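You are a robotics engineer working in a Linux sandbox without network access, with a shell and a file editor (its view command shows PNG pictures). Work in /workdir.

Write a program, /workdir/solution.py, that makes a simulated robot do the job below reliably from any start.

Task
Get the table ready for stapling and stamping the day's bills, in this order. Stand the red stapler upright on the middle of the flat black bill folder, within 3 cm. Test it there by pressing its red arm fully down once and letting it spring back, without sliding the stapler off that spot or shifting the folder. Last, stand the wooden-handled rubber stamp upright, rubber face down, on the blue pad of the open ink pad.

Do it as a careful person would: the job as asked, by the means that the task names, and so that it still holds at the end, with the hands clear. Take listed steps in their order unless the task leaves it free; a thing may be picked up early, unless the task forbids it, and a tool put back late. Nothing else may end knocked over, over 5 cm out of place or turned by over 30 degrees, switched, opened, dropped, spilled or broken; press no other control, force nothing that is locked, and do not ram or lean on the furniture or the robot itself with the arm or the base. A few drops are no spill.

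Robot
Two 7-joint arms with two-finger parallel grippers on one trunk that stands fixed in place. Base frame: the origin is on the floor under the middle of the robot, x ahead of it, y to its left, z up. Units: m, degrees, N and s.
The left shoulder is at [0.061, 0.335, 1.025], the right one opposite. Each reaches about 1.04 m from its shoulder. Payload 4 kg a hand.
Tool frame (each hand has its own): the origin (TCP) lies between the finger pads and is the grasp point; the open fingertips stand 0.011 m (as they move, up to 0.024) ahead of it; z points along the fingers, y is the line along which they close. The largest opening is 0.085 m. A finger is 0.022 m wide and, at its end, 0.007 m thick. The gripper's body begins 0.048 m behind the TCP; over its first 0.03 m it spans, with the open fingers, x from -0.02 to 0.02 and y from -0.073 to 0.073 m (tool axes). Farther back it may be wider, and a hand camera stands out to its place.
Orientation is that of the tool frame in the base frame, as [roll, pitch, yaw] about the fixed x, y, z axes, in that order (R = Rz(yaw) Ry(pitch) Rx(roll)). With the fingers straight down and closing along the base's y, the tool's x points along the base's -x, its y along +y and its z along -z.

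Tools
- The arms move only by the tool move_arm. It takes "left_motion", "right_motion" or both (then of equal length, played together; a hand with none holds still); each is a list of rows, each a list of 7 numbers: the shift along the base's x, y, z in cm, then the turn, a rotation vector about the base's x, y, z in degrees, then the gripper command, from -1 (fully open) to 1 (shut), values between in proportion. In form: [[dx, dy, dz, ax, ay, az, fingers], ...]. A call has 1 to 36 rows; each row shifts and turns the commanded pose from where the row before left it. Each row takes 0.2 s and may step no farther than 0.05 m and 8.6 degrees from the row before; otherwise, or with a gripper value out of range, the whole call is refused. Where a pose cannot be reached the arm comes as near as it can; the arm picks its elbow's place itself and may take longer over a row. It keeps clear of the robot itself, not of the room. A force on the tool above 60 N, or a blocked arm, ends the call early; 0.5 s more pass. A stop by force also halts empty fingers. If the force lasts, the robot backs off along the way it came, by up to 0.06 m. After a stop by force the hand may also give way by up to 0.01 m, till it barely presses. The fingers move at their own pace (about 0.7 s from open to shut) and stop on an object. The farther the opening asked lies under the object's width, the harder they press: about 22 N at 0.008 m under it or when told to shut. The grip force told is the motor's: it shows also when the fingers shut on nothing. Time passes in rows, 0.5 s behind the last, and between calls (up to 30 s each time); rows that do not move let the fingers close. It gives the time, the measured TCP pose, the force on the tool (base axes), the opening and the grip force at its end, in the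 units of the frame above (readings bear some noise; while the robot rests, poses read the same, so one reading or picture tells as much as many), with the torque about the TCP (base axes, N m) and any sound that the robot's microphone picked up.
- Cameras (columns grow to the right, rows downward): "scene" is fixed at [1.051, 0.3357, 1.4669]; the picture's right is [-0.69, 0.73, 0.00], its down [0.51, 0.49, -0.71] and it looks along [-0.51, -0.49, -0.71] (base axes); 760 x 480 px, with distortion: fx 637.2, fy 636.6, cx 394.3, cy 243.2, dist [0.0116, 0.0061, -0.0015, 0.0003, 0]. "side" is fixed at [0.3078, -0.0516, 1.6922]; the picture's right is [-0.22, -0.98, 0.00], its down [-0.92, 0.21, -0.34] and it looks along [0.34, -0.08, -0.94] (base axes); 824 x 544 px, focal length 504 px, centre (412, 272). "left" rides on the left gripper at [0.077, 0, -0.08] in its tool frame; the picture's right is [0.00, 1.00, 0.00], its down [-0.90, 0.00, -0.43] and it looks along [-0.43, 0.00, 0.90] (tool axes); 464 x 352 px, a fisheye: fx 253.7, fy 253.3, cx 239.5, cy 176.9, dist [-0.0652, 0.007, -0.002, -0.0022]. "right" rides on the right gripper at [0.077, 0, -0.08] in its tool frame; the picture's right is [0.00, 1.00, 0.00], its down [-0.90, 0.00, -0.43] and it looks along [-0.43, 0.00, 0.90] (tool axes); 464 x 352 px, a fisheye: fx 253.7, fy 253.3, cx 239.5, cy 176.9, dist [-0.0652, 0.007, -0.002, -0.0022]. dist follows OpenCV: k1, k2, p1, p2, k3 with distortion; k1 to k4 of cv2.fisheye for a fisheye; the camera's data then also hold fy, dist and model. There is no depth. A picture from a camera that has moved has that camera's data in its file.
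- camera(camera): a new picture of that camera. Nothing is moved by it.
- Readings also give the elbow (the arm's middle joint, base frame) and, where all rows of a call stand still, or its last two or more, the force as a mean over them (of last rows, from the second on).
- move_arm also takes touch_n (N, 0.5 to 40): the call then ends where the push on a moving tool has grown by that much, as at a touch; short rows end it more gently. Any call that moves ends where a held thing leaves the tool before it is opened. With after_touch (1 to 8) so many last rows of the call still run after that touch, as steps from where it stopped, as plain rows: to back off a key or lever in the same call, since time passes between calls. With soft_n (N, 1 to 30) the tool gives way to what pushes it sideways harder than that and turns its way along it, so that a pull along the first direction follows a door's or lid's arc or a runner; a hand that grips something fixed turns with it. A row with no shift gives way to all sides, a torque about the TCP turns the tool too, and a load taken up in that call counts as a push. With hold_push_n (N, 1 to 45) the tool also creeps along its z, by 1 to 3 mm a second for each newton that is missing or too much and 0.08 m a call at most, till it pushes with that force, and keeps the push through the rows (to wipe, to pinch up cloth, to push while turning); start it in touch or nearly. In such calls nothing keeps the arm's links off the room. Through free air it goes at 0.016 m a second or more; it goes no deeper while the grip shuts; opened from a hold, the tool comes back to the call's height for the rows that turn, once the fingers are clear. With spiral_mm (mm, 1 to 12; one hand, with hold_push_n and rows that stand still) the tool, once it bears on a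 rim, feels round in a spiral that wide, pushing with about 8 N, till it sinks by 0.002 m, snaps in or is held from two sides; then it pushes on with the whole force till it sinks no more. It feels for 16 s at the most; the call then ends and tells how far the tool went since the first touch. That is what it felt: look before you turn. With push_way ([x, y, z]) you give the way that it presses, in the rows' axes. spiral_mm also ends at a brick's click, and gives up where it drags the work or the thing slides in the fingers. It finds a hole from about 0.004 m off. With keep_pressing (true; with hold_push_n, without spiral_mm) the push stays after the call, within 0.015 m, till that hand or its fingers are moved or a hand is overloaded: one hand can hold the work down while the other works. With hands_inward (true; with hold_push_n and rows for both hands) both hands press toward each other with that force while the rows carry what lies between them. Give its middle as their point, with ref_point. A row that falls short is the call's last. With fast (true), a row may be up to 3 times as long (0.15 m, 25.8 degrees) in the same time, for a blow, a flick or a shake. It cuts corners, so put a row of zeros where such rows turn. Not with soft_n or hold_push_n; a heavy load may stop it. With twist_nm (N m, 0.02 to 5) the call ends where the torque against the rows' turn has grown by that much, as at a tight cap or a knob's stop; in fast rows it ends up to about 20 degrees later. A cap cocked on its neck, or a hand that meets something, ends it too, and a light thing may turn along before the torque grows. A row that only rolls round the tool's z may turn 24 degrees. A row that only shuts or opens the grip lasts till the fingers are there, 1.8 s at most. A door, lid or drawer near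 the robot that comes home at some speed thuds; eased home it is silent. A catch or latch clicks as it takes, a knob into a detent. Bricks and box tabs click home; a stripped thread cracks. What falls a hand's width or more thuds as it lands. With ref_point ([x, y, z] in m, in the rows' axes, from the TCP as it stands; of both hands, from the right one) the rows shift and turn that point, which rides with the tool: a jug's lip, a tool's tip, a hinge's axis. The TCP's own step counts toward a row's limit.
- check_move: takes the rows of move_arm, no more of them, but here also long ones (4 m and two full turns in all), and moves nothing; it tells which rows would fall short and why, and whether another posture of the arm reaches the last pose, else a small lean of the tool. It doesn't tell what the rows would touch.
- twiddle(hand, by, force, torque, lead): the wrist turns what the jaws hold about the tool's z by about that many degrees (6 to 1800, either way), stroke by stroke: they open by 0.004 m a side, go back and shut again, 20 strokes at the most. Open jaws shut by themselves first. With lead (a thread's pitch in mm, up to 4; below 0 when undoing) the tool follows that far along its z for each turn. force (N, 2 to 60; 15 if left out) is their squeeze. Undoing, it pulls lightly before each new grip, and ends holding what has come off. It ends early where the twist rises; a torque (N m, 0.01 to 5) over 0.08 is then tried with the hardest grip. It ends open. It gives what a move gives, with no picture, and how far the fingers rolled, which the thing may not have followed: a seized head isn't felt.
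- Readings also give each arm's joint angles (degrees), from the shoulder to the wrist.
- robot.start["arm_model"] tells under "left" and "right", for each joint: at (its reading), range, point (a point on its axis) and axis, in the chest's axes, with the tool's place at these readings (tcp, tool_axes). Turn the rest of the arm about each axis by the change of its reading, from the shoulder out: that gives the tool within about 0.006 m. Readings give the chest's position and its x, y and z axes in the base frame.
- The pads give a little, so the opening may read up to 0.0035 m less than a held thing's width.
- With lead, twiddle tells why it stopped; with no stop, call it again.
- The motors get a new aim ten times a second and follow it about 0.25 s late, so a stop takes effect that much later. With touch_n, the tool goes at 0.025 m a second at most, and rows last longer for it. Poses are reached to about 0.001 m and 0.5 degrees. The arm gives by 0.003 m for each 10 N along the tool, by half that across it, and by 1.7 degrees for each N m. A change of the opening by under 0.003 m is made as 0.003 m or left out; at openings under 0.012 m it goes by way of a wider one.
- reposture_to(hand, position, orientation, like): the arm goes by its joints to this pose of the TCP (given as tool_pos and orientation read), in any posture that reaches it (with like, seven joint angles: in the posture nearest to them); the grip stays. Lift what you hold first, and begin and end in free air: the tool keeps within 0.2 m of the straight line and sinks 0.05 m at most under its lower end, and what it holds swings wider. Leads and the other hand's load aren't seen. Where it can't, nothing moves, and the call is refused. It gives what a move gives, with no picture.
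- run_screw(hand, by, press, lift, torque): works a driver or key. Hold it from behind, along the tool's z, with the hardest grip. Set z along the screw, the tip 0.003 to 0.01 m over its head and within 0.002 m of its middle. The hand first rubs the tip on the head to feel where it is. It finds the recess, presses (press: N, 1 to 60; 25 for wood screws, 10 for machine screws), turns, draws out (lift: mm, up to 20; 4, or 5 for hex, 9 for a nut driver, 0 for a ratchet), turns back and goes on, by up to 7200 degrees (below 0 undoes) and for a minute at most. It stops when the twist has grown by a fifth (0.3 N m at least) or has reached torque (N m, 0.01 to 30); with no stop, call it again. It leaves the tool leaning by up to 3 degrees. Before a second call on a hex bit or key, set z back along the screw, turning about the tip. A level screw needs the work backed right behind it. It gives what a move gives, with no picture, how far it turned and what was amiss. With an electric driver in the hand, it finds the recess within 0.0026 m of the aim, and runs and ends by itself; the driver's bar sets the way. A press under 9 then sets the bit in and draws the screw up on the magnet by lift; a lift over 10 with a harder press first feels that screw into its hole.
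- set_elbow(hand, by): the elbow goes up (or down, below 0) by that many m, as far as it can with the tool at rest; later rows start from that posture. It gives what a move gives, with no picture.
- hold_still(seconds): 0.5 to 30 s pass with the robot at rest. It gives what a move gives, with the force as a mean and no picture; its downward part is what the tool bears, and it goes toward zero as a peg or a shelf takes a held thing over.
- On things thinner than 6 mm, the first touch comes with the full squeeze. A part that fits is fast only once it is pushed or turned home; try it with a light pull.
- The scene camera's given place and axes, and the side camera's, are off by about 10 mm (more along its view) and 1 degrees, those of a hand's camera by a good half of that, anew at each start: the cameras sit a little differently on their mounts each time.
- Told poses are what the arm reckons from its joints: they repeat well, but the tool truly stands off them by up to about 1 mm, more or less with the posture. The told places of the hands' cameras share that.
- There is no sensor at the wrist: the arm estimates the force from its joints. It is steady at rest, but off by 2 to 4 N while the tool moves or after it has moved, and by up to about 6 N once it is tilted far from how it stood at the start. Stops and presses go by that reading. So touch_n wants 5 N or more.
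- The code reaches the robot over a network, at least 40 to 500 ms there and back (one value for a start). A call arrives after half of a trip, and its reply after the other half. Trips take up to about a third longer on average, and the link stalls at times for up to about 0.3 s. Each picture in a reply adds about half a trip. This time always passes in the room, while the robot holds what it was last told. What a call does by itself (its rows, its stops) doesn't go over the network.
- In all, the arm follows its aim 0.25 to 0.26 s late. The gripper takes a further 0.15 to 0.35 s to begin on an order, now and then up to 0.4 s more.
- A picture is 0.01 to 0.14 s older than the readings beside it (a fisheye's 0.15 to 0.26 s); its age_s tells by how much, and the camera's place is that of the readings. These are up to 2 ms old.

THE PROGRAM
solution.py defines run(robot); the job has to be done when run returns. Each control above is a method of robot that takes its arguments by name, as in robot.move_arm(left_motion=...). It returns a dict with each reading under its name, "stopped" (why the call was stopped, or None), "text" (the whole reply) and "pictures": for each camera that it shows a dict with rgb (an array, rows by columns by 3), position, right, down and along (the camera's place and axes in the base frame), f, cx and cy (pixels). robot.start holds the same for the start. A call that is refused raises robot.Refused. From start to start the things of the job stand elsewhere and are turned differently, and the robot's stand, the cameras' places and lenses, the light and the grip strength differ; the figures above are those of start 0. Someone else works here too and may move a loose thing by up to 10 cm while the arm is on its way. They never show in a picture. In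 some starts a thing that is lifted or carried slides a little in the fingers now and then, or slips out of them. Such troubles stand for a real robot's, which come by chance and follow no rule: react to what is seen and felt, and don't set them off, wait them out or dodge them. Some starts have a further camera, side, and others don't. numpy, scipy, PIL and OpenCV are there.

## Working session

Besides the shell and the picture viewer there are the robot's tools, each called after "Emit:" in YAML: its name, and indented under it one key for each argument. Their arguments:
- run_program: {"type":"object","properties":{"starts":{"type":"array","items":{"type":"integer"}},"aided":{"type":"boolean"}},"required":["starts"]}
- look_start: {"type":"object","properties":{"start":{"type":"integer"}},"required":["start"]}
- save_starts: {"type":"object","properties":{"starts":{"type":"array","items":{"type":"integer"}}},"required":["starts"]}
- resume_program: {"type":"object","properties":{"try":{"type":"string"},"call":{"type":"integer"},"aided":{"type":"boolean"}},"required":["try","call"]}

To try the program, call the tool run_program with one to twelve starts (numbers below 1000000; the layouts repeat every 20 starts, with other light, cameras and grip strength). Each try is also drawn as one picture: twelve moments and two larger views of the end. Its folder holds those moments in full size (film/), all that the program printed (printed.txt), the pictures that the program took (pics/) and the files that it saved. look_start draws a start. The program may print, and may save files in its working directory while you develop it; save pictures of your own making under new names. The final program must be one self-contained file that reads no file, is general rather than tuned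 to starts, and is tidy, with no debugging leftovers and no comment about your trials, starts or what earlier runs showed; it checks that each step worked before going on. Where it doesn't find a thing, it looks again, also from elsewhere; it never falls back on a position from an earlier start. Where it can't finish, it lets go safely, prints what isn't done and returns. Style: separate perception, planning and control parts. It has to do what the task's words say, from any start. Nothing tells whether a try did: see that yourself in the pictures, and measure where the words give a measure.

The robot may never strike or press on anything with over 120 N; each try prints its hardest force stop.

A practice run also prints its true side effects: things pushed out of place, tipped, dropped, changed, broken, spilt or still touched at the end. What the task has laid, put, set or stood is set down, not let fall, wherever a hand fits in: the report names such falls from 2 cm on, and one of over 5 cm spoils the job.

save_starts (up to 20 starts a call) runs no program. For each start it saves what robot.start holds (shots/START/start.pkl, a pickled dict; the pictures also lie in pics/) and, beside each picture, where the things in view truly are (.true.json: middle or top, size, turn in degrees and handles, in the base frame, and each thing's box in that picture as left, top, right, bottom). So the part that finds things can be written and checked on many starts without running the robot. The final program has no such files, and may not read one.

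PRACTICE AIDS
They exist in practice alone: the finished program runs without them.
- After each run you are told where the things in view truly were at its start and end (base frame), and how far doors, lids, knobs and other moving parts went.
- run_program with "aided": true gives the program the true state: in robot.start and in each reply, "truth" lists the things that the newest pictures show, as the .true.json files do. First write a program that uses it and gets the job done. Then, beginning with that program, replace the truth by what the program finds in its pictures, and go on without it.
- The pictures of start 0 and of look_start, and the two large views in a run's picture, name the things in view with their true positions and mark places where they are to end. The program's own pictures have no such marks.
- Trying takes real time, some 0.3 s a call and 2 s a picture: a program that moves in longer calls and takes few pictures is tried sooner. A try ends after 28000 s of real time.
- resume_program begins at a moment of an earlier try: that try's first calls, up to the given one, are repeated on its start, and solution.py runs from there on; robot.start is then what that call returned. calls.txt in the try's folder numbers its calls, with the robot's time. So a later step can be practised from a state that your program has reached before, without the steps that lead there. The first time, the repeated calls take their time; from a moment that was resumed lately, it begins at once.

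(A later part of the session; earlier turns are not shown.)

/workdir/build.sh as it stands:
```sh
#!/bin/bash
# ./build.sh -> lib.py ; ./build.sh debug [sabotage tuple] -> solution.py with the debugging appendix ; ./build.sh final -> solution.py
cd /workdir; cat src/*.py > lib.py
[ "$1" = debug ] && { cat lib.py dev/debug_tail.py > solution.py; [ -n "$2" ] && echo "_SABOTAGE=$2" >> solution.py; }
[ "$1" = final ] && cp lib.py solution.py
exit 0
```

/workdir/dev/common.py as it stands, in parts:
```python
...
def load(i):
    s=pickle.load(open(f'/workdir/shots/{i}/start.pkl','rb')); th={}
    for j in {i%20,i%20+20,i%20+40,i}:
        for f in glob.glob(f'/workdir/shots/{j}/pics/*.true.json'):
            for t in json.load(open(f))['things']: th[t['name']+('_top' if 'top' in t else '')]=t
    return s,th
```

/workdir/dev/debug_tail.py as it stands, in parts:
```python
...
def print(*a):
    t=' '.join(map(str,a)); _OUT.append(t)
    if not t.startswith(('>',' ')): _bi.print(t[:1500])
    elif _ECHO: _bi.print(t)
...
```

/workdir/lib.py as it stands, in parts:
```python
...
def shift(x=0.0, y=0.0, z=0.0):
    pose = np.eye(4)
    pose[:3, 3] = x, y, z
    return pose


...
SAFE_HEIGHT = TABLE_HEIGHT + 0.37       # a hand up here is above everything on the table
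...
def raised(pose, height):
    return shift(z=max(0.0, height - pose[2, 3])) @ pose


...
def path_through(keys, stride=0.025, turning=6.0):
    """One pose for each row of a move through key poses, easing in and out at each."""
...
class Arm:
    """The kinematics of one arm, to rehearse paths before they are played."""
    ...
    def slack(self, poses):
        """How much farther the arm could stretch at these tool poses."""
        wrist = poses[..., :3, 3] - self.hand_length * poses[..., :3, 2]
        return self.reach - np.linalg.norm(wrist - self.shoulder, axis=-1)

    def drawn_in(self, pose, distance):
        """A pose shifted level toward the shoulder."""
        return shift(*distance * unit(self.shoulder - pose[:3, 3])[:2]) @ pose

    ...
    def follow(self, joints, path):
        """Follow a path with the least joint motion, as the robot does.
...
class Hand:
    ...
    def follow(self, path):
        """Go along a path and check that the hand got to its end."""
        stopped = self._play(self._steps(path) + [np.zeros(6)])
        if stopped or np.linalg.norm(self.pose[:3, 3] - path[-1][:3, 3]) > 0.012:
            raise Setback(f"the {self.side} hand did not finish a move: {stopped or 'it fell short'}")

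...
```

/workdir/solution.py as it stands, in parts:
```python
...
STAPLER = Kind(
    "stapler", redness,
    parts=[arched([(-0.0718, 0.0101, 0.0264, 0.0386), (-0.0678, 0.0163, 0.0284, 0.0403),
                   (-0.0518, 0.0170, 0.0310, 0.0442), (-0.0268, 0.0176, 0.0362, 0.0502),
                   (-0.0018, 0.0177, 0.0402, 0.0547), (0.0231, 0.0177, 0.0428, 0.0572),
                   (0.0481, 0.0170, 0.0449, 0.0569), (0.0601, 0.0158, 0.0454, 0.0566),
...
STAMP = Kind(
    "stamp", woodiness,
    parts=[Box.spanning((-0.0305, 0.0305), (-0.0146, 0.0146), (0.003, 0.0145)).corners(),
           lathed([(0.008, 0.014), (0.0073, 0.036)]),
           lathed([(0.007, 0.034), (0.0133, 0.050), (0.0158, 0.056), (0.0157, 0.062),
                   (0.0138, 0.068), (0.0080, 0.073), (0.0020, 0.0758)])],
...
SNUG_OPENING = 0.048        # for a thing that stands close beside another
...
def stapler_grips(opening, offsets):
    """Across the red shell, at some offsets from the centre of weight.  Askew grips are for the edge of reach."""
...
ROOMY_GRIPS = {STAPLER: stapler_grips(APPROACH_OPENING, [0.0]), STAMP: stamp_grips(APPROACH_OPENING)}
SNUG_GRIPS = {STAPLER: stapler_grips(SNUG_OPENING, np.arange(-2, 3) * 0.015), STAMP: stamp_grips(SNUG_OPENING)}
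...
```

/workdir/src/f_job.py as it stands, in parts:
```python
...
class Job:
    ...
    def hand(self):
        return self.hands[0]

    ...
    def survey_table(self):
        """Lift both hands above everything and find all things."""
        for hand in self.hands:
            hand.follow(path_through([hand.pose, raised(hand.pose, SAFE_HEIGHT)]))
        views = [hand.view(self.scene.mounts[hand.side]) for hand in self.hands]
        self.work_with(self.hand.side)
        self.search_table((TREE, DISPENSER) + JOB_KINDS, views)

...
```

Emit:
run_program:
  starts: [74,4,15,35,5,12,13,6,54,20,78,34]
  aided: true

```text
start 74: the program ran to its end; ended at 237 s after 114 calls; force stops 0; side effects: none; picture: runs/016_start74/film.png
truly, at the start (base frame, m): stapler middle [0.794, 0.09, 0.766], turned -90.0 degrees; bill folder middle [0.569, 0.0, 0.756], turned -176.0 degrees; stapler arm middle [0.794, 0.088, 0.791], turned to -0.0 degrees (shut 0.0, open 9.0); rubber stamp middle [0.863, 0.036, 0.789], turned 179.0 degrees; ink pad top [0.896, -0.088, 0.764], turned 166.0 degrees; napkin dispenser middle [0.719, -0.185, 0.817], turned 166.0 degrees; small potted tree middle [0.759, -0.305, 0.892], turned 180.0 degrees
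truly, at the end (base frame, m): stapler middle [0.571, 0.0, 0.778], turned -86.0 degrees; bill folder middle [0.57, -0.001, 0.756], turned -176.0 degrees; stapler arm middle [0.571, -0.002, 0.803], turned to -0.0 degrees (shut 0.0, open 9.0); rubber stamp middle [0.897, -0.087, 0.803], turned 167.0 degrees; ink pad top [0.896, -0.088, 0.764], turned 166.0 degrees
truly, parts that move: stapler arm turns from 0 (shut) to 9 (open) degrees: -0 at the start, -0 to 9 on the way, -0 at the end
Setback: the left hand did not finish a move: stopped in row 16 (left hand): the held thing left the tool; the commanded pose is now the measured one.
The job is done.

start 4: the program ran to its end; ended at 184 s after 89 calls; force stops 0; side effects: none; picture: runs/016_start4/film.png
truly, at the start (base frame, m): stapler middle [0.574, 0.04, 0.766], turned -90.0 degrees; bill folder middle [0.349, -0.05, 0.756], turned -176.0 degrees; stapler arm middle [0.574, 0.039, 0.791], turned to -0.0 degrees (shut 0.0, open 9.0); rubber stamp middle [0.678, -0.023, 0.789], turned -155.0 degrees; ink pad top [0.652, -0.132, 0.764], turned -166.0 degrees; napkin dispenser middle [0.499, -0.235, 0.817], turned 166.0 degrees; small potted tree middle [0.539, -0.355, 0.892], turned -180.0 degrees; ink pad middle [0.661, -0.167, 0.758], turned -166.0 degrees
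truly, at the end (base frame, m): stapler middle [0.352, -0.053, 0.778], turned -86.0 degrees; bill folder middle [0.35, -0.051, 0.756], turned -176.0 degrees; stapler arm middle [0.352, -0.054, 0.803], turned to -0.0 degrees (shut 0.0, open 9.0); rubber stamp middle [0.653, -0.131, 0.803], turned -165.0 degrees; ink pad top [0.653, -0.132, 0.764], turned -166.0 degrees; small potted tree middle [0.539, -0.355, 0.892], turned -180.0 degrees; napkin dispenser middle [0.499, -0.235, 0.817], turned 166.0 degrees
truly, parts that move: stapler arm turns from 0 (shut) to 9 (open) degrees: -0 at the start, -0 to 9 on the way, -0 at the end
The job is done.

start 15: the program ran to its end; ended at 220 s after 89 calls; force stops 0; side effects: none; picture: runs/016_start15/film.png
truly, at the start (base frame, m): stapler middle [0.6, 0.067, 0.766], turned -90.0 degrees; bill folder middle [0.375, -0.023, 0.756], turned -176.0 degrees; stapler arm middle [0.6, 0.065, 0.791], turned to -0.0 degrees (shut 0.0, open 9.0); rubber stamp middle [0.824, -0.026, 0.789], turned -90.0 degrees; ink pad top [0.72, -0.087, 0.764], turned 180.0 degrees; small potted tree middle [0.565, -0.328, 0.892], turned 180.0 degrees; napkin dispenser middle [0.525, -0.208, 0.817], turned 166.0 degrees; ink pad middle [0.72, -0.123, 0.758], turned 180.0 degrees
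truly, at the end (base frame, m): stapler middle [0.375, -0.023, 0.778], turned -86.0 degrees; bill folder middle [0.375, -0.024, 0.756], turned -176.0 degrees; stapler arm middle [0.375, -0.024, 0.803], turned to -0.0 degrees (shut 0.0, open 9.0); rubber stamp middle [0.721, -0.086, 0.803], turned -178.0 degrees; ink pad top [0.72, -0.087, 0.764], turned 180.0 degrees; small potted tree middle [0.565, -0.328, 0.892], turned 180.0 degrees; napkin dispenser middle [0.525, -0.208, 0.817], turned 166.0 degrees
truly, parts that move: stapler arm turns from 0 (shut) to 9 (open) degrees: -0 at the start, -0 to 9 on the way, -0 at the end
The job is done.

start 35: the program ran to its end; ended at 193 s after 90 calls; force stops 0; side effects: none; picture: runs/016_start35/film.png
truly, at the start (base frame, m): stapler middle [0.6, 0.067, 0.766], turned -90.0 degrees; bill folder middle [0.375, -0.023, 0.756], turned -176.0 degrees; stapler arm middle [0.6, 0.065, 0.791], turned to -0.0 degrees (shut 0.0, open 9.0); rubber stamp middle [0.824, -0.026, 0.789], turned -90.0 degrees; ink pad top [0.72, -0.087, 0.764], turned 180.0 degrees; napkin dispenser middle [0.525, -0.208, 0.817], turned 166.0 degrees; small potted tree middle [0.565, -0.328, 0.892], turned 180.0 degrees; ink pad middle [0.72, -0.123, 0.758], turned 180.0 degrees
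truly, at the end (base frame, m): stapler middle [0.376, -0.024, 0.778], turned -86.0 degrees; bill folder middle [0.376, -0.025, 0.756], turned -176.0 degrees; stapler arm middle [0.376, -0.026, 0.803], turned to -0.0 degrees (shut 0.0, open 9.0); rubber stamp middle [0.719, -0.084, 0.803], turned -180.0 degrees; ink pad top [0.72, -0.087, 0.764], turned 180.0 degrees; small potted tree middle [0.565, -0.328, 0.892], turned 180.0 degrees; napkin dispenser middle [0.525, -0.208, 0.817], turned 166.0 degrees
truly, parts that move: stapler arm turns from 0 (shut) to 9 (open) degrees: -0 at the start, -0 to 9 on the way, -0 at the end
The job is done.

start 5: the program ran to its end; ended at 247 s after 106 calls; force stops 0; side effects: none; picture: runs/016_start5/film.png
truly, at the start (base frame, m): stapler middle [0.6, 0.042, 0.766], turned -90.0 degrees; bill folder middle [0.375, -0.048, 0.756], turned -176.0 degrees; stapler arm middle [0.6, 0.04, 0.791], turned to -0.0 degrees (shut 0.0, open 9.0); rubber stamp middle [0.581, -0.099, 0.789], turned 82.0 degrees; ink pad top [0.734, -0.023, 0.764], turned 178.0 degrees; small potted tree middle [0.565, -0.353, 0.892], turned 180.0 degrees; napkin dispenser middle [0.525, -0.233, 0.817], turned 166.0 degrees; ink pad middle [0.733, -0.059, 0.758], turned 178.0 degrees
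truly, at the end (base frame, m): stapler middle [0.378, -0.049, 0.778], turned -116.0 degrees; bill folder middle [0.375, -0.049, 0.756], turned -176.0 degrees; stapler arm middle [0.377, -0.051, 0.803], turned to -0.0 degrees (shut 0.0, open 9.0); rubber stamp middle [0.732, -0.023, 0.803], turned 169.0 degrees; ink pad top [0.734, -0.023, 0.764], turned 178.0 degrees; small potted tree middle [0.565, -0.353, 0.892], turned 180.0 degrees; napkin dispenser middle [0.525, -0.233, 0.817], turned 166.0 degrees
truly, parts that move: stapler arm turns from 0 (shut) to 9 (open) degrees: -0 at the start, -0 to 9 on the way, -0 at the end
Setback: the stapler is not between the fingers.
The job is done.

start 12: the program ran to its end; ended at 187 s after 91 calls; force stops 0; side effects: none; picture: runs/016_start12/film.png
truly, at the start (base frame, m): stapler middle [0.607, 0.04, 0.766], turned -90.0 degrees; bill folder middle [0.382, -0.05, 0.756], turned -176.0 degrees; stapler arm middle [0.607, 0.038, 0.791], turned to -0.0 degrees (shut 0.0, open 9.0); rubber stamp middle [0.687, -0.033, 0.789], turned -33.0 degrees; ink pad top [0.726, -0.212, 0.764], turned 86.0 degrees; small potted tree middle [0.572, -0.355, 0.892], turned 180.0 degrees; napkin dispenser middle [0.532, -0.235, 0.817], turned 166.0 degrees; ink pad middle [0.69, -0.209, 0.758], turned 86.0 degrees
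truly, at the end (base frame, m): stapler middle [0.384, -0.052, 0.778], turned -86.0 degrees; bill folder middle [0.383, -0.051, 0.756], turned -176.0 degrees; stapler arm middle [0.384, -0.053, 0.803], turned to -0.0 degrees (shut 0.0, open 9.0); rubber stamp middle [0.726, -0.212, 0.803], turned -94.0 degrees; ink pad top [0.726, -0.212, 0.764], turned 86.0 degrees; small potted tree middle [0.572, -0.355, 0.892], turned 180.0 degrees; napkin dispenser middle [0.532, -0.235, 0.817], turned 166.0 degrees
truly, parts that move: stapler arm turns from 0 (shut) to 9 (open) degrees: -0 at the start, -0 to 9 on the way, -0 at the end
The job is done.

start 13: the program ran to its end; ended at 244 s after 112 calls; force stops 0; side effects: none; picture: runs/016_start13/film.png
truly, at the start (base frame, m): stapler middle [0.6, 0.066, 0.766], turned -90.0 degrees; bill folder middle [0.375, -0.024, 0.756], turned -176.0 degrees; stapler arm middle [0.6, 0.064, 0.791], turned to -0.0 degrees (shut 0.0, open 9.0); rubber stamp middle [0.614, -0.074, 0.789], turned -147.0 degrees; ink pad top [0.72, -0.088, 0.764], turned 180.0 degrees; small potted tree middle [0.565, -0.329, 0.892], turned 180.0 degrees; napkin dispenser middle [0.525, -0.209, 0.817], turned 166.0 degrees; ink pad middle [0.72, -0.124, 0.758], turned 180.0 degrees
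truly, at the end (base frame, m): stapler middle [0.377, -0.024, 0.778], turned -86.0 degrees; bill folder middle [0.376, -0.025, 0.756], turned -176.0 degrees; stapler arm middle [0.377, -0.025, 0.803], turned to -0.0 degrees (shut 0.0, open 9.0); rubber stamp middle [0.721, -0.086, 0.803], turned -178.0 degrees; ink pad top [0.72, -0.088, 0.764], turned 180.0 degrees; small potted tree middle [0.565, -0.329, 0.892], turned 180.0 degrees; napkin dispenser middle [0.525, -0.209, 0.817], turned 166.0 degrees
truly, parts that move: stapler arm turns from 0 (shut) to 9 (open) degrees: -0 at the start, -0 to 9 on the way, -0 at the end
Setback: the left hand did not finish a move: stopped in row 7 (left hand): the held thing left the tool; the commanded pose is now the measured one.
The job is done.

start 6: the program ran to its end; ended at 181 s after 91 calls; force stops 0; side effects: none; picture: runs/016_start6/film.png
truly, at the start (base frame, m): stapler middle [0.67, 0.09, 0.766], turned -45.0 degrees; bill folder middle [0.596, -0.201, 0.756], turned 50.0 degrees; stapler arm middle [0.671, 0.089, 0.791], turned to -0.0 degrees (shut 0.0, open 9.0); rubber stamp middle [0.655, -0.008, 0.789], turned -85.0 degrees; ink pad top [0.863, 0.066, 0.764], turned -135.0 degrees
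truly, at the end (base frame, m): stapler middle [0.599, -0.202, 0.778], turned -40.0 degrees; bill folder middle [0.596, -0.202, 0.756], turned 50.0 degrees; stapler arm middle [0.6, -0.203, 0.803], turned to -0.0 degrees (shut 0.0, open 9.0); rubber stamp middle [0.865, 0.065, 0.803], turned -135.0 degrees; ink pad top [0.863, 0.066, 0.764], turned -135.0 degrees
truly, parts that move: stapler arm turns from 0 (shut) to 9 (open) degrees: -0 at the start, -0 to 9 on the way, -0 at the end
The job is done.

start 54: the program ran to its end; ended at 167 s after 90 calls; force stops 0; side effects: none; picture: runs/016_start54/film.png
truly, at the start (base frame, m): stapler middle [0.794, 0.09, 0.766], turned -90.0 degrees; bill folder middle [0.569, 0.0, 0.756], turned -176.0 degrees; stapler arm middle [0.794, 0.088, 0.791], turned to -0.0 degrees (shut 0.0, open 9.0); rubber stamp middle [0.863, 0.036, 0.789], turned 179.0 degrees; ink pad top [0.896, -0.088, 0.764], turned 166.0 degrees; napkin dispenser middle [0.719, -0.185, 0.817], turned 166.0 degrees; small potted tree middle [0.759, -0.305, 0.892], turned 180.0 degrees
truly, at the end (base frame, m): stapler middle [0.57, -0.001, 0.778], turned -87.0 degrees; bill folder middle [0.57, -0.001, 0.756], turned -176.0 degrees; stapler arm middle [0.57, -0.003, 0.803], turned to -0.0 degrees (shut 0.0, open 9.0); rubber stamp middle [0.895, -0.087, 0.803], turned 165.0 degrees; ink pad top [0.896, -0.088, 0.764], turned 166.0 degrees
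truly, parts that move: stapler arm turns from 0 (shut) to 9 (open) degrees: -0 at the start, -0 to 9 on the way, -0 at the end
The job is done.

start 20: the program ran to its end; ended at 190 s after 93 calls; force stops 0; side effects: none; picture: runs/016_start20/film.png
truly, at the start (base frame, m): stapler middle [0.731, -0.01, 0.766], turned -90.0 degrees; bill folder middle [0.506, -0.1, 0.756], turned -176.0 degrees; stapler arm middle [0.731, -0.012, 0.791], turned to -0.0 degrees (shut 0.0, open 9.0); rubber stamp middle [0.746, -0.123, 0.789], turned -171.0 degrees; ink pad top [0.903, -0.138, 0.764], turned 93.0 degrees; napkin dispenser middle [0.656, -0.285, 0.817], turned 166.0 degrees; small potted tree middle [0.696, -0.405, 0.892], turned 180.0 degrees
truly, at the end (base frame, m): stapler middle [0.507, -0.099, 0.778], turned -86.0 degrees; bill folder middle [0.505, -0.097, 0.756], turned -176.0 degrees; stapler arm middle [0.507, -0.101, 0.803], turned to -0.0 degrees (shut 0.0, open 9.0); rubber stamp middle [0.905, -0.139, 0.803], turned -86.0 degrees; ink pad top [0.903, -0.138, 0.764], turned 93.0 degrees; small potted tree middle [0.696, -0.405, 0.892], turned 180.0 degrees; napkin dispenser middle [0.656, -0.285, 0.817], turned 166.0 degrees
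truly, parts that move: stapler arm turns from 0 (shut) to 9 (open) degrees: -0 at the start, -0 to 9 on the way, -0 at the end
The job is done.

start 78: the program ran to its end; ended at 215 s after 90 calls; force stops 0; side effects: none; picture: runs/016_start78/film.png
truly, at the start (base frame, m): stapler middle [0.637, 0.04, 0.766], turned -90.0 degrees; bill folder middle [0.412, -0.05, 0.756], turned -176.0 degrees; stapler arm middle [0.637, 0.038, 0.791], turned to -0.0 degrees (shut 0.0, open 9.0); rubber stamp middle [0.635, -0.081, 0.789], turned -135.0 degrees; ink pad top [0.77, -0.117, 0.764], turned 2.0 degrees; napkin dispenser middle [0.562, -0.235, 0.817], turned 166.0 degrees; small potted tree middle [0.602, -0.355, 0.892], turned 180.0 degrees
truly, at the end (base frame, m): stapler middle [0.412, -0.051, 0.778], turned -86.0 degrees; bill folder middle [0.412, -0.051, 0.756], turned -176.0 degrees; stapler arm middle [0.412, -0.052, 0.803], turned to -0.0 degrees (shut 0.0, open 9.0); rubber stamp middle [0.77, -0.114, 0.803], turned -180.0 degrees; ink pad top [0.77, -0.117, 0.764], turned 2.0 degrees; small potted tree middle [0.602, -0.355, 0.892], turned 180.0 degrees; napkin dispenser middle [0.562, -0.235, 0.817], turned 166.0 degrees
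truly, parts that move: stapler arm turns from 0 (shut) to 9 (open) degrees: -0 at the start, -0 to 9 on the way, -0 at the end
The job is done.

start 34: the program ran to its end; ended at 179 s after 91 calls; force stops 0; side effects: none; picture: runs/016_start34/film.png
truly, at the start (base frame, m): stapler middle [0.794, 0.09, 0.766], turned -90.0 degrees; bill folder middle [0.569, 0.0, 0.756], turned -176.0 degrees; stapler arm middle [0.794, 0.088, 0.791], turned to -0.0 degrees (shut 0.0, open 9.0); rubber stamp middle [0.863, 0.036, 0.789], turned 179.0 degrees; ink pad top [0.896, -0.088, 0.764], turned 166.0 degrees; napkin dispenser middle [0.719, -0.185, 0.817], turned 166.0 degrees; small potted tree middle [0.759, -0.305, 0.892], turned 180.0 degrees; ink pad middle [0.888, -0.123, 0.758], turned 166.0 degrees
truly, at the end (base frame, m): stapler middle [0.57, 0.001, 0.778], turned -86.0 degrees; bill folder middle [0.569, 0.0, 0.756], turned -176.0 degrees; stapler arm middle [0.57, 0.0, 0.803], turned to -0.0 degrees (shut 0.0, open 9.0); rubber stamp middle [0.896, -0.087, 0.803], turned 165.0 degrees; ink pad top [0.896, -0.088, 0.764], turned 166.0 degrees
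truly, parts that move: stapler arm turns from 0 (shut) to 9 (open) degrees: -0 at the start, -0 to 9 on the way, -0 at the end
The job is done.
```

```bash
cd /workdir && cat show.sh; for s in 74 13 5; do echo "=== $s"; grep -n -E "Setback|in hand|PRESS|left the tool|> pick_up|> set_down|> recover|w0.04" runs/016_start$s/debug.txt | cut -c1-230; done
```

```text
#!/bin/bash
# show.sh run pattern n : n lines from the pattern on
grep -m1 -A$3 -- "$2" /workdir/runs/$1/debug.txt | sed 's/move_arm //; s/stopped in row/STOP/; s/the force on the tool changed by as much as was asked.*/touch/; s/\.0,/,/g' | cut -c1-170
=== 74
25:> pick_up ['stapler', 'bill folder']
64:    in hand 0.0s stapler@(0.794,0.090,0.808) h100 tilt0 fit0.92 sh0.41 m0.00 ERR(0,-0,1)/0 ttilt0 moved[0.2, 0.5, 0.1] turned[0.1, 0.0, 0.0]
68:  #27 t64.2 move_arm left n16  pos[0.5683, -0.0029, 0.8508] rpy[180.0, -40.0, -87.0] F[1.2, 0.3, -0.1] w0.0252 g0 stopped in row 16 (left hand): the held thing left the tool; the commanded pose is now the measured one 
69:Setback: the left hand did not finish a move: stopped in row 16 (left hand): the held thing left the tool; the commanded pose is now the measured one.
70:> recover []
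92:> pick_up ['stapler', 'bill folder']
126:    in hand 0.0s stapler@(0.580,0.001,0.811) h93 tilt0 fit0.81 sh0.41 m0.00 ERR(-0,-0,0)/-0 ttilt0 moved[-0.0, 0.1, 0.7] turned[0.3, 0.0, 0.0]
132:    in hand 0.0s stapler@(0.568,0.000,0.810) h94 tilt0 fit0.84 sh0.39 m0.00 ERR(-0,0,1)/-0 ttilt0 moved[0.2, 0.0, 0.7] turned[0.3, 0.0, -0.0]
135:> set_down ['']
182:    PRESS share 0.91
193:> pick_up ['stamp', 'ink pad']
225:    in hand 0.0s stamp@(0.863,0.035,0.797) h-2 tilt0 fit0.76 sh0.77 m0.00 ERR(0,-1,-0)/-1 ttilt0 moved[0.0, -0.1, -0.2] turned[-0.0, -0.1, -0.0]
230:    in hand 0.0s stamp@(0.896,-0.087,0.797) h-14 tilt0 fit0.74 sh0.76 m0.00 ERR(0,0,-1)/-2 ttilt1 moved[-0.4, -0.4, -0.3] turned[-0.1, 0.1, 0.1]
233:> set_down ['']
=== 13
25:> pick_up ['stapler', 'bill folder']
62:    in hand 0.0s stapler@(0.600,0.065,0.811) h89 tilt0 fit0.87 sh0.39 m0.00 ERR(-0,-0,1)/0 ttilt0 moved[-0.4, -0.7, 0.6] turned[0.3, 0.0, 0.2]
64:  #28 t73.1 move_arm left n16  pos[0.5101, 0.0263, 0.8506] rpy[180.0, 0.0, 91.0] F[2.2, 0.8, 1.8] w0.0157 g2 stopped in row 7 (left hand): the held thing left the tool; the commanded pose is now the measured one 
65:Setback: the left hand did not finish a move: stopped in row 7 (left hand): the held thing left the tool; the commanded pose is now the measured one.
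66:> recover []
87:> pick_up ['stapler', 'bill folder']
118:    in hand 0.0s stapler@(0.546,0.060,0.810) h90 tilt0 fit0.78 sh0.39 m0.00 ERR(-0,-0,-0)/-0 ttilt0 moved[-0.2, -0.3, 0.4] turned[0.2, 0.0, 0.1]
123:    in hand 0.0s stapler@(0.376,-0.024,0.810) h94 tilt0 fit0.87 sh0.39 m0.00 ERR(-1,-0,-0)/-0 ttilt1 moved[-0.3, -0.1, 0.5] turned[0.2, 0.0, 0.1]
125:> set_down ['']
170:    PRESS share 0.88
181:> pick_up ['stamp', 'ink pad']
214:    in hand 0.0s stamp@(0.615,-0.075,0.797) h31 tilt0 fit0.71 sh0.71 m0.00 ERR(0,-1,0)/-2 ttilt0 moved[0.3, 0.1, -0.2] turned[0.0, -0.1, -0.0]
219:    in hand 0.0s stamp@(0.720,-0.088,0.797) h-1 tilt0 fit0.72 sh0.72 m0.00 ERR(-0,-2,0)/-2 ttilt2 moved[-0.2, 0.0, 0.3] turned[0.0, -0.0, 0.0]
222:> set_down ['']
=== 5
25:> pick_up ['stapler', 'bill folder']
59:Setback: the stapler is not between the fingers.
60:> recover []
80:> pick_up ['stapler', 'bill folder']
113:    in hand 0.0s stapler@(0.525,0.058,0.811) h53 tilt0 fit0.73 sh0.39 m0.00 ERR(-0,-0,-0)/-0 ttilt0 moved[-0.0, -0.1, 0.5] turned[0.2, -0.1, 0.0]
118:    in hand 0.0s stapler@(0.376,-0.049,0.810) h64 tilt0 fit0.67 sh0.39 m0.00 ERR(-0,-1,-0)/-0 ttilt0 moved[0.3, 0.1, 0.4] turned[0.1, -0.0, -0.1]
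120:> set_down ['']
168:    PRESS share 0.87
180:> pick_up ['stamp', 'ink pad']
217:    in hand 0.1s stamp@(0.582,-0.099,0.795) h80 tilt3 fit0.80 sh0.63 m0.00 ERR(1,-2,-2)/-2 ttilt0 moved[1.5, 1.8, -1.6] turned[2.7, 0.3, -3.5]
223:    in hand 0.0s stamp@(0.734,-0.024,0.797) h168 tilt0 fit0.67 sh0.61 m0.00 ERR(0,0,-1)/-2 ttilt3 moved[-0.1, -0.8, 0.5] turned[-0.2, 0.0, 0.0]
226:> set_down ['']
```

View /workdir/runs/016_start74/film.png

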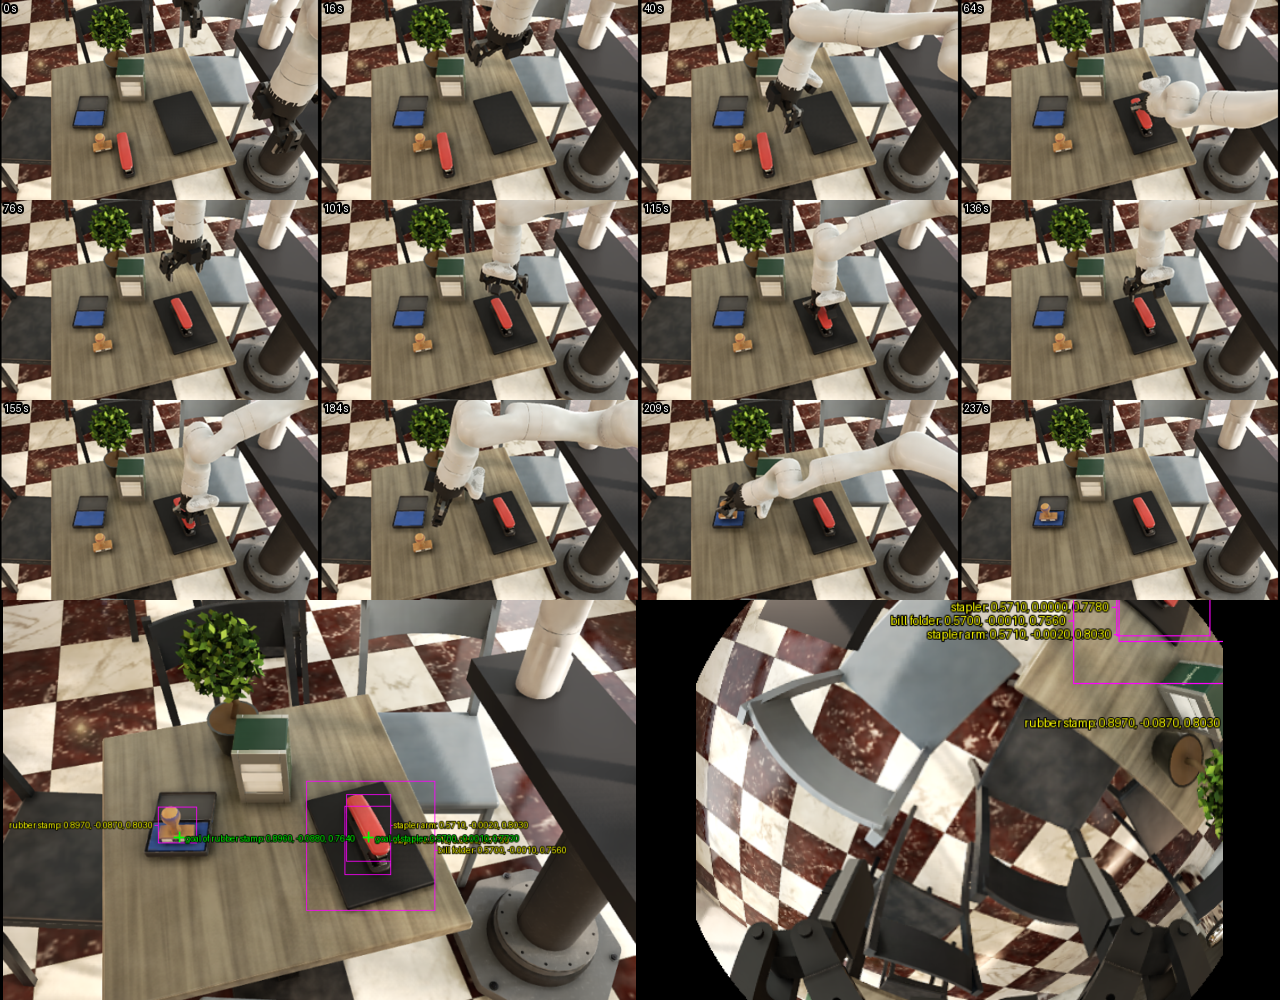

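```bash
cd /workdir && grep -n -m3 -B6 -A3 "Setback" runs/015_start74/debug.txt | cut -c1-200 | head -50; sed -n 20,34p runs/015_start74/calls.txt | cut -c1-150
```

```text
53-      stamp@(0.865,0.034,0.750) h-0 tilt0 fit0.74 sh1.00 m0.00 ERR(2,-2,0)/1 ttilt0
54-      ink pad@(0.896,-0.088,0.750) h166 tilt0 fit0.98 sh1.00 m0.00 ERR(-0,-0,0)/0 ttiltNone
55-  #20 t44.4 move_arm left n1  pos[0.7852, 0.1454, 0.8641] rpy[180.0, -40.0, -81.0] F[0.2, -0.4, -0.5] w0.0644 g0  
56-  #21 t46.1 move_arm left n3  pos[0.7841, 0.1439, 0.8644] rpy[180.0, -40.0, -80.0] F[1.4, 0.5, -0.8] w0.0644 g0  
57-  #22 t50.9 move_arm left n20 {'touch_n': 6.0} pos[0.794, 0.0857, 0.7917] rpy[180.0, -40.0, -80.0] F[0.8, 0.7, 0.6] w0.0644 g0  
58-  #23 camera left
59:Setback: the stapler is not between the fingers.
60-> recover []
61-  #24 t54.1 set_elbow left n0 {'hand': 'left', 'by': 0.3} pos[0.7942, 0.0848, 0.7922] rpy[-180.0, -40.0, -80.0] F[1.5, 0.8, 0.5] w0.0644 g0  
62-  #25 t56.6 move_arm left n9  pos[0.7836, 0.1459, 0.8648] rpy[180.0, -40.0, -80.0] F[0.2, -0.4, -1.1] w0.0644 g0  
--
96-      stapler@(0.792,0.045,0.750) h89 tilt0 fit0.94 sh1.00 m0.00 ERR(-0,-0,0)/-0 ttilt0
97-      stamp@(0.859,0.034,0.750) h-1 tilt0 fit0.74 sh0.73 m0.00 ERR(-4,-2,0)/0 ttilt0
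98-> plan_transfer ['stapler', 'bill folder']
99-    plan transfer 0.8s NONE
100-> waypoints ['stapler', 'bill folder']
101-    plan transfer 2.8s NONE
102:Setback: no hand can reach the stapler.
103-> recover []
104-  #36 t83.4 set_elbow left n0 {'hand': 'left', 'by': 0.3} pos[0.7149, 0.0163, 0.9755] rpy[180.0, 20.0, -160.0] F[-0.4, -0.7, -0.1] w0.0852 g0  
105-> place_stapler []
--
117-> pick_up ['stapler', 'bill folder']
118-> hover_over ['stapler', 'bill folder']
119-> plan_transfer ['stapler', 'bill folder']
120-    plan transfer 0.5s NONE
121-> waypoints ['stapler', 'bill folder']
122-    plan transfer 2.7s NONE
123:Setback: no hand can reach the stapler.
124-> recover []
125-  #40 t91.9 set_elbow left n0 {'hand': 'left', 'by': 0.3} pos[0.7152, 0.0174, 0.9754] rpy[180.0, 20.0, -160.0] F[-0.4, -1.1, 0.5] w0.0852 g0  
126-> place_stapler []
20 44.4 s move_arm
21 46.1 s move_arm
22 50.9 s move_arm
23 51.1 s camera
24 54.1 s set_elbow
25 56.6 s move_arm
26 58.0 s move_arm
27 58.2 s camera
28 62.0 s move_arm
29 62.2 s camera
30 68.0 s move_arm
31 68.3 s camera
32 73.0 s move_arm
33 73.3 s camera
34 76.5 s move_arm
```

Emit:
resume_program:
  try: "015_start74"
  call: 26
  aided: true

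```text
start 74: the program ran to its end; ended at 80 s after 15 calls; force stops 0; side effects: none; picture: runs/017_start74/film.png
truly, at the start (base frame, m): stapler middle [0.794, 0.09, 0.766], turned -90.0 degrees; bill folder middle [0.569, 0.0, 0.756], turned -176.0 degrees; stapler arm middle [0.794, 0.088, 0.791], turned to -0.0 degrees (shut 0.0, open 9.0); rubber stamp middle [0.863, 0.036, 0.789], turned 179.0 degrees; ink pad top [0.896, -0.088, 0.764], turned 166.0 degrees; napkin dispenser middle [0.719, -0.185, 0.817], turned 166.0 degrees; small potted tree middle [0.759, -0.305, 0.892], turned 180.0 degrees
truly, at the end (base frame, m): stapler middle [0.792, 0.045, 0.766], turned -91.0 degrees; bill folder middle [0.569, 0.0, 0.756], turned -176.0 degrees; stapler arm middle [0.792, 0.043, 0.791], turned to -0.0 degrees (shut 0.0, open 9.0); rubber stamp middle [0.863, 0.036, 0.789], turned 179.0 degrees; ink pad top [0.896, -0.088, 0.764], turned 166.0 degrees
truly, parts that move: stapler arm turns from 0 (shut) to 9 (open) degrees: -0 at the start, -0 to -0 on the way, -0 at the end
Setback: the left hand did not finish a move: it fell short.
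Setback: the left hand did not finish a move: it fell short.
Setback: the left hand did not finish a move: it fell short.
Setback: the left hand did not finish a move: it fell short.
Setback: the left hand did not finish a move: it fell short.
Setback: the left hand did not finish a move: it fell short.
Setback: the left hand did not finish a move: it fell short.
Not done: finding the things; standing the stapler on the folder; testing the stapler; checking the stapler's place after the test; standing the stamp on the ink pad; checking that the stapler still stands in its place.
```

```bash
cd /workdir && head -20 runs/017_start74/debug.txt | cut -c1-200; python3 - <<'E'
import pickle,glob,numpy as np,sys
sys.path.insert(0,'.')
from lib import *
log=pickle.load(open('runs/017_start74/log.pkl','rb'))
print(log[1][2]['text'][:900])
rows=[]
for f in sorted(glob.glob('shots/*/start.pkl')):
    s=pickle.load(open(f,'rb'))
    for side in('left','right'):
        a=Arm(s,side); p=shift(*s[side+'_tool_pos']); p[:3,:3]=Rotation.from_euler('xyz',s[side+'_orientation'],degrees=True).as_matrix()
        rows.append((*p[:3,3],a.slack(raised(p,SAFE_HEIGHT))))
rows=np.array(rows); print(len(rows),rows.min(0),rows.max(0))
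E
```

```text
> survey_table []
  #1 t60.8 move_arm left n13  pos[0.7817, 0.146, 1.05] rpy[-180.0, -40.0, -80.0] F[2.5, 0.9, -1.4] w0.0852 g0  
Setback: the left hand did not finish a move: it fell short.
> recover []
  #2 t61.9 set_elbow left n0 {'hand': 'left', 'by': 0.3} pos[0.7818, 0.146, 1.05] rpy[-180.0, -40.0, -80.0] F[2.2, 1.0, -1.8] w0.0852 g0  
> survey_table []
  #3 t63.1 move_arm left n5  pos[0.7802, 0.1451, 1.061] rpy[-179.0, -40.0, -80.0] F[0.7, 1.0, -1.3] w0.0852 g0  
Setback: the left hand did not finish a move: it fell short.
> recover []
  #4 t64.1 set_elbow left n0 {'hand': 'left', 'by': 0.3} pos[0.7802, 0.1451, 1.0608] rpy[-179.0, -40.0, -80.0] F[0.7, 0.8, -1.5] w0.0852 g0  
> survey_table []
  #5 t65.3 move_arm left n5  pos[0.7785, 0.1453, 1.0703] rpy[-179.0, -40.0, -80.0] F[1.2, 0.0, -0.2] w0.0852 g0  
Setback: the left hand did not finish a move: it fell short.
> recover []
  #6 t66.3 set_elbow left n0 {'hand': 'left', 'by': 0.3} pos[0.7786, 0.1456, 1.0698] rpy[-179.0, -40.0, -80.0] F[1.1, -0.1, -0.4] w0.0852 g0  
> survey_table []
  #7 t67.5 move_arm left n5  pos[0.7773, 0.1452, 1.0776] rpy[-179.0, -41.0, -80.0] F[1.0, 0.8, -0.6] w0.0852 g0  
Setback: the left hand did not finish a move: it fell short.
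> recover []
  #8 t68.5 set_elbow left n0 {'hand': 'left', 'by': 0.3} pos[0.7773, 0.1452, 1.0778] rpy[-179.0, -41.0, -80.0] F[1.2, 0.6, -0.5] w0.0852 g0  
t: 60.8
left_tool_pos: [0.7817, 0.146, 1.05]
left_orientation: [-179.9, -40.2, -80.1]
left_contact_force: [2.5, 0.9, -1.4]
left_torque: [-0.16, 0.41, -0.26]
left_width: 0.0852
left_grasp_force: 0.0
left_joint angles: [-1.2, 68.6, -0.4, 1.3, -39.9, 99.7, 70.4]
left_elbow: [0.4521, 0.3427, 1.1779]
left hand out of reach, approached as far as the arm can: row 9 (row 9: joint 4 at its end (1 is at the shoulder); short by 0.012 m and 0.0 degrees)
right_tool_pos: [0.4098, -0.4853, 1.1202]
right_orientation: [-179.7, 0.0, 119.9]
right_contact_force: [-1.8, -0.4, -0.1]
right_torque: [0.07, -0.29, -0.08]
right_width: 0.0852
right_grasp_force: 0.0
right_joint angles: [-41.8, 10.7, -22.3, 81.8, 4.2, 88.4, 139.6]
right_elbow: [0.1131, -0.385, 1.439]
left joints allow a turn about the tool's z of: [100.0, -240.0]
chest position: [-0.0001, -0.0001, 1.0248]
chest axes: [[1.0, 0.0, 0.0], [0.0, 1.0, 0.0]
120 [ 0.3941   -0.4248    0.9906    0.034722] [0.5437     0.2779     1.0986     0.19941289]
```

```bash
cd /workdir && python3 - <<'E'
p='src/f_job.py'; s=open(p).read()
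old="""            hand.follow(path_through([hand.pose, raised(hand.pose, SAFE_HEIGHT)]))
"""
new="""            top = raised(hand.pose, SAFE_HEIGHT)
            hand.follow(path_through([hand.pose, hand.arm.drawn_in(top, 1.5 * max(0.0, 0.03 - hand.arm.slack(top)))]))
"""
assert s.count(old)==1
open(p,'w').write(s.replace(old,new))
E
./build.sh debug
```

```text
(no output)
```

Emit:
resume_program:
  try: "015_start74"
  call: 26
  aided: true

```text
start 74: the program ran to its end; ended at 263 s after 97 calls; force stops 0; side effects: none; picture: runs/018_start74/film.png
truly, at the start (base frame, m): stapler middle [0.794, 0.09, 0.766], turned -90.0 degrees; bill folder middle [0.569, 0.0, 0.756], turned -176.0 degrees; stapler arm middle [0.794, 0.088, 0.791], turned to -0.0 degrees (shut 0.0, open 9.0); rubber stamp middle [0.863, 0.036, 0.789], turned 179.0 degrees; ink pad top [0.896, -0.088, 0.764], turned 166.0 degrees; napkin dispenser middle [0.719, -0.185, 0.817], turned 166.0 degrees; small potted tree middle [0.759, -0.305, 0.892], turned 180.0 degrees
truly, at the end (base frame, m): stapler middle [0.57, 0.002, 0.778], turned -87.0 degrees; bill folder middle [0.569, 0.0, 0.756], turned -176.0 degrees; stapler arm middle [0.57, 0.001, 0.803], turned to -0.0 degrees (shut 0.0, open 9.0); rubber stamp middle [0.894, -0.088, 0.803], turned 167.0 degrees; ink pad top [0.896, -0.088, 0.764], turned 166.0 degrees
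truly, parts that move: stapler arm turns from 0 (shut) to 9 (open) degrees: -0 at the start, -0 to 9 on the way, -0 at the end
The job is done.
```

```bash
cd /workdir && ./show.sh 018_start74 "> pick_up" 62
```

```text
> pick_up ['stapler', 'bill folder']
> hover_over ['stapler', 'bill folder']
> plan_transfer ['stapler', 'bill folder']
> work_with ['right']
> park ['']
  #10 t84.5 left n19  pos[0.4077, 0.4849, 1.1202] rpy[-180, -0, -120.0] F[0.1, 0.4, -0.1] w0.0852 g0  
> study ['bill folder']
  #11 t88.9 right n18  pos[0.5705, -0.001, 0.99] rpy[-180, 0, 120.0] F[-1.7, -1, -0.3] w0.0852 g0  
  #12 camera right
    update 0.2s mount[0, -0.3, 2.6, 0, 0, 0.0]
      bill folder@(0.570,-0.004,0.750) h4 tilt0 fit0.96 sh0.93 m0.00 ERR(1,-4,0)/0 ttilt0
> study ['stapler']
  #13 t92.5 right n11  pos[0.7091, 0.0414, 0.9765] rpy[-180, 20, -180.0] F[-1.6, -0.3, 0.4] w0.0852 g0  
  #14 camera right
    update 0.4s mount[-0, -1.1, 2.4, 0, 0, -0.0]
      stapler@(0.796,0.043,0.750) h-103 tilt0 fit0.83 sh1.00 m0.00 ERR(4,-2,0)/168 ttilt0
      stamp@(0.864,0.033,0.750) h178 tilt0 fit0.74 sh0.68 m0.00 ERR(1,-3,0)/-1 ttilt0
  #15 t98.3 right n21  pos[0.7655, -0.0109, 0.9186] rpy[-180, -20, 60.0] F[-3.8, -1.3, -0.2] w0.0852 g0  
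  #16 camera right
    update 1.4s mount[0.3, -2.1, 2.3, 0, 0.1, 0.0]
      stapler@(0.791,0.044,0.750) h90 tilt0 fit0.86 sh1.00 m0.00 ERR(-1,-1,0)/1 ttilt0
      stamp@(0.863,0.035,0.750) h-179 tilt0 fit0.73 sh1.00 m0.00 ERR(0,-1,0)/2 ttilt0
      ink pad@(0.896,-0.088,0.750) h167 tilt0 fit0.97 sh0.80 m0.00 ERR(-0,0,0)/1 ttiltNone
> plan_transfer ['stapler', 'bill folder']
    plan transfer 0.0s NONE
> work_with ['left']
> park ['']
  #17 t106.1 right n23  pos[0.4089, -0.4857, 1.1194] rpy[180, 0, 60.0] F[-1.5, 0.7, -1.4] w0.0852 g0  
> study ['bill folder']
  #18 t110.6 left n18  pos[0.5716, -0.0022, 0.99] rpy[-180, -0, -120.0] F[-0.1, 1.1, -0.6] w0.0852 g0  
  #19 camera left
    update 0.5s mount[-0.1, 0.8, -7.2, -0, -0, -0.0]
      GONE napkin dispenser
      bill folder@(0.568,0.001,0.750) h3 tilt0 fit0.94 sh0.92 m0.00 ERR(-1,1,0)/-1 ttilt0
> study ['stapler']
  #20 t114.0 left n9  pos[0.7139, 0.0156, 0.9756] rpy[180, 20, -160.0] F[-0.4, 0.3, -0.6] w0.0852 g0  
  #21 camera left
    update 0.5s mount[-0.1, 1.1, -7.1, -0, -0, -0.0]
      stapler@(0.793,0.046,0.750) h89 tilt0 fit0.96 sh1.00 m0.00 ERR(1,1,0)/-0 ttilt0
      stamp@(0.861,0.036,0.750) h174 tilt0 fit0.66 sh0.76 m0.00 ERR(-2,0,0)/-5 ttilt0
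  #22 t119.7 left n19  pos[0.7625, 0.0995, 0.9192] rpy[-180, -20, -60.0] F[0.3, 0.3, 0.6] w0.0852 g0  
  #23 camera left
    update 1.2s mount[-0.9, 0.5, -6.9, 0, -0, -0.0]
      stapler@(0.792,0.045,0.750) h89 tilt0 fit0.87 sh1.00 m0.00 ERR(-0,-0,0)/-0 ttilt0
      stamp@(0.864,0.035,0.750) h-179 tilt0 fit0.82 sh1.00 m0.00 ERR(1,-1,0)/2 ttilt0
      ink pad@(0.895,-0.089,0.750) h166 tilt0 fit0.99 sh0.56 m0.00 ERR(-1,-1,0)/-0 ttiltNone
> plan_transfer ['stapler', 'bill folder']
    plan transfer 0.0s NONE
> work_with ['left']
> hover ['', 'stapler']
  #24 t124.3 left n7  pos[0.7826, 0.1149, 0.8664] rpy[-180, -40, -82.0] F[1.7, 0.2, 0.3] w0.0852 g0  
  #25 camera left
    update 1.3s mount[-1.3, 0.8, -7, 0.1, 0.3, -0.4]
      stapler@(0.792,0.044,0.750) h89 tilt0 fit0.85 sh1.00 m0.00 ERR(-0,-1,0)/0 ttilt0
      bill folder@(0.569,0.002,0.750) h3 tilt0 fit0.81 sh0.57 m0.00 ERR(-0,2,0)/-1 ttilt0
      stamp@(0.864,0.034,0.750) h179 tilt0 fit0.76 sh1.00 m0.00 ERR(1,-2,0)/0 ttilt0
      ink pad@(0.896,-0.088,0.750) h166 tilt0 fit0.98 sh1.00 m0.00 ERR(-0,-0,0)/0 ttiltNone
  #26 t127.4 left n1  pos[0.7825, 0.115, 0.8664] rpy[-180, -40, -82.0] F[1.5, 0.2, 0.1] w0.0484 g0  
  #27 t128.8 left n3  pos[0.7826, 0.115, 0.8664] rpy[180, -40, -81.0] F[1, 0.6, -0.1] w0.0484 g0  
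  #28 t133.7 left n21 {'touch_n': 6.0} pos[0.7922, 0.0545, 0.7935] rpy[180, -40, -81.0] F[1.8, 1.5, 0.6] w0.0484 g0  
  #29 camera left
  #30 t135.9 left n1  pos[0.793, 0.0548, 0.7951] rpy[-180, -40, -81.0] F[1.4, 1, 1.4] w0.0352 g37  
  #31 t138.2 left n8  pos[0.7929, 0.055, 0.8525] rpy[-180, -40, -81.0] F[1.2, 0.9, -3.0] w0.0352 g37  
```

```bash
cd /workdir && ./build.sh debug && cat >> solution.py <<'E'
_run2=run
def run(robot):
    off=0.03 if int(robot.start['pictures']['scene']['f']*100)%2 else -0.03
    print('OFFSET',off)
    ROOMY_GRIPS[STAPLER]=stapler_grips(SNUG_OPENING,[off]); ROOMY_GRIPS[STAMP]=SNUG_GRIPS[STAMP]
    _run2(robot)
E
```

```text
(no output)
```

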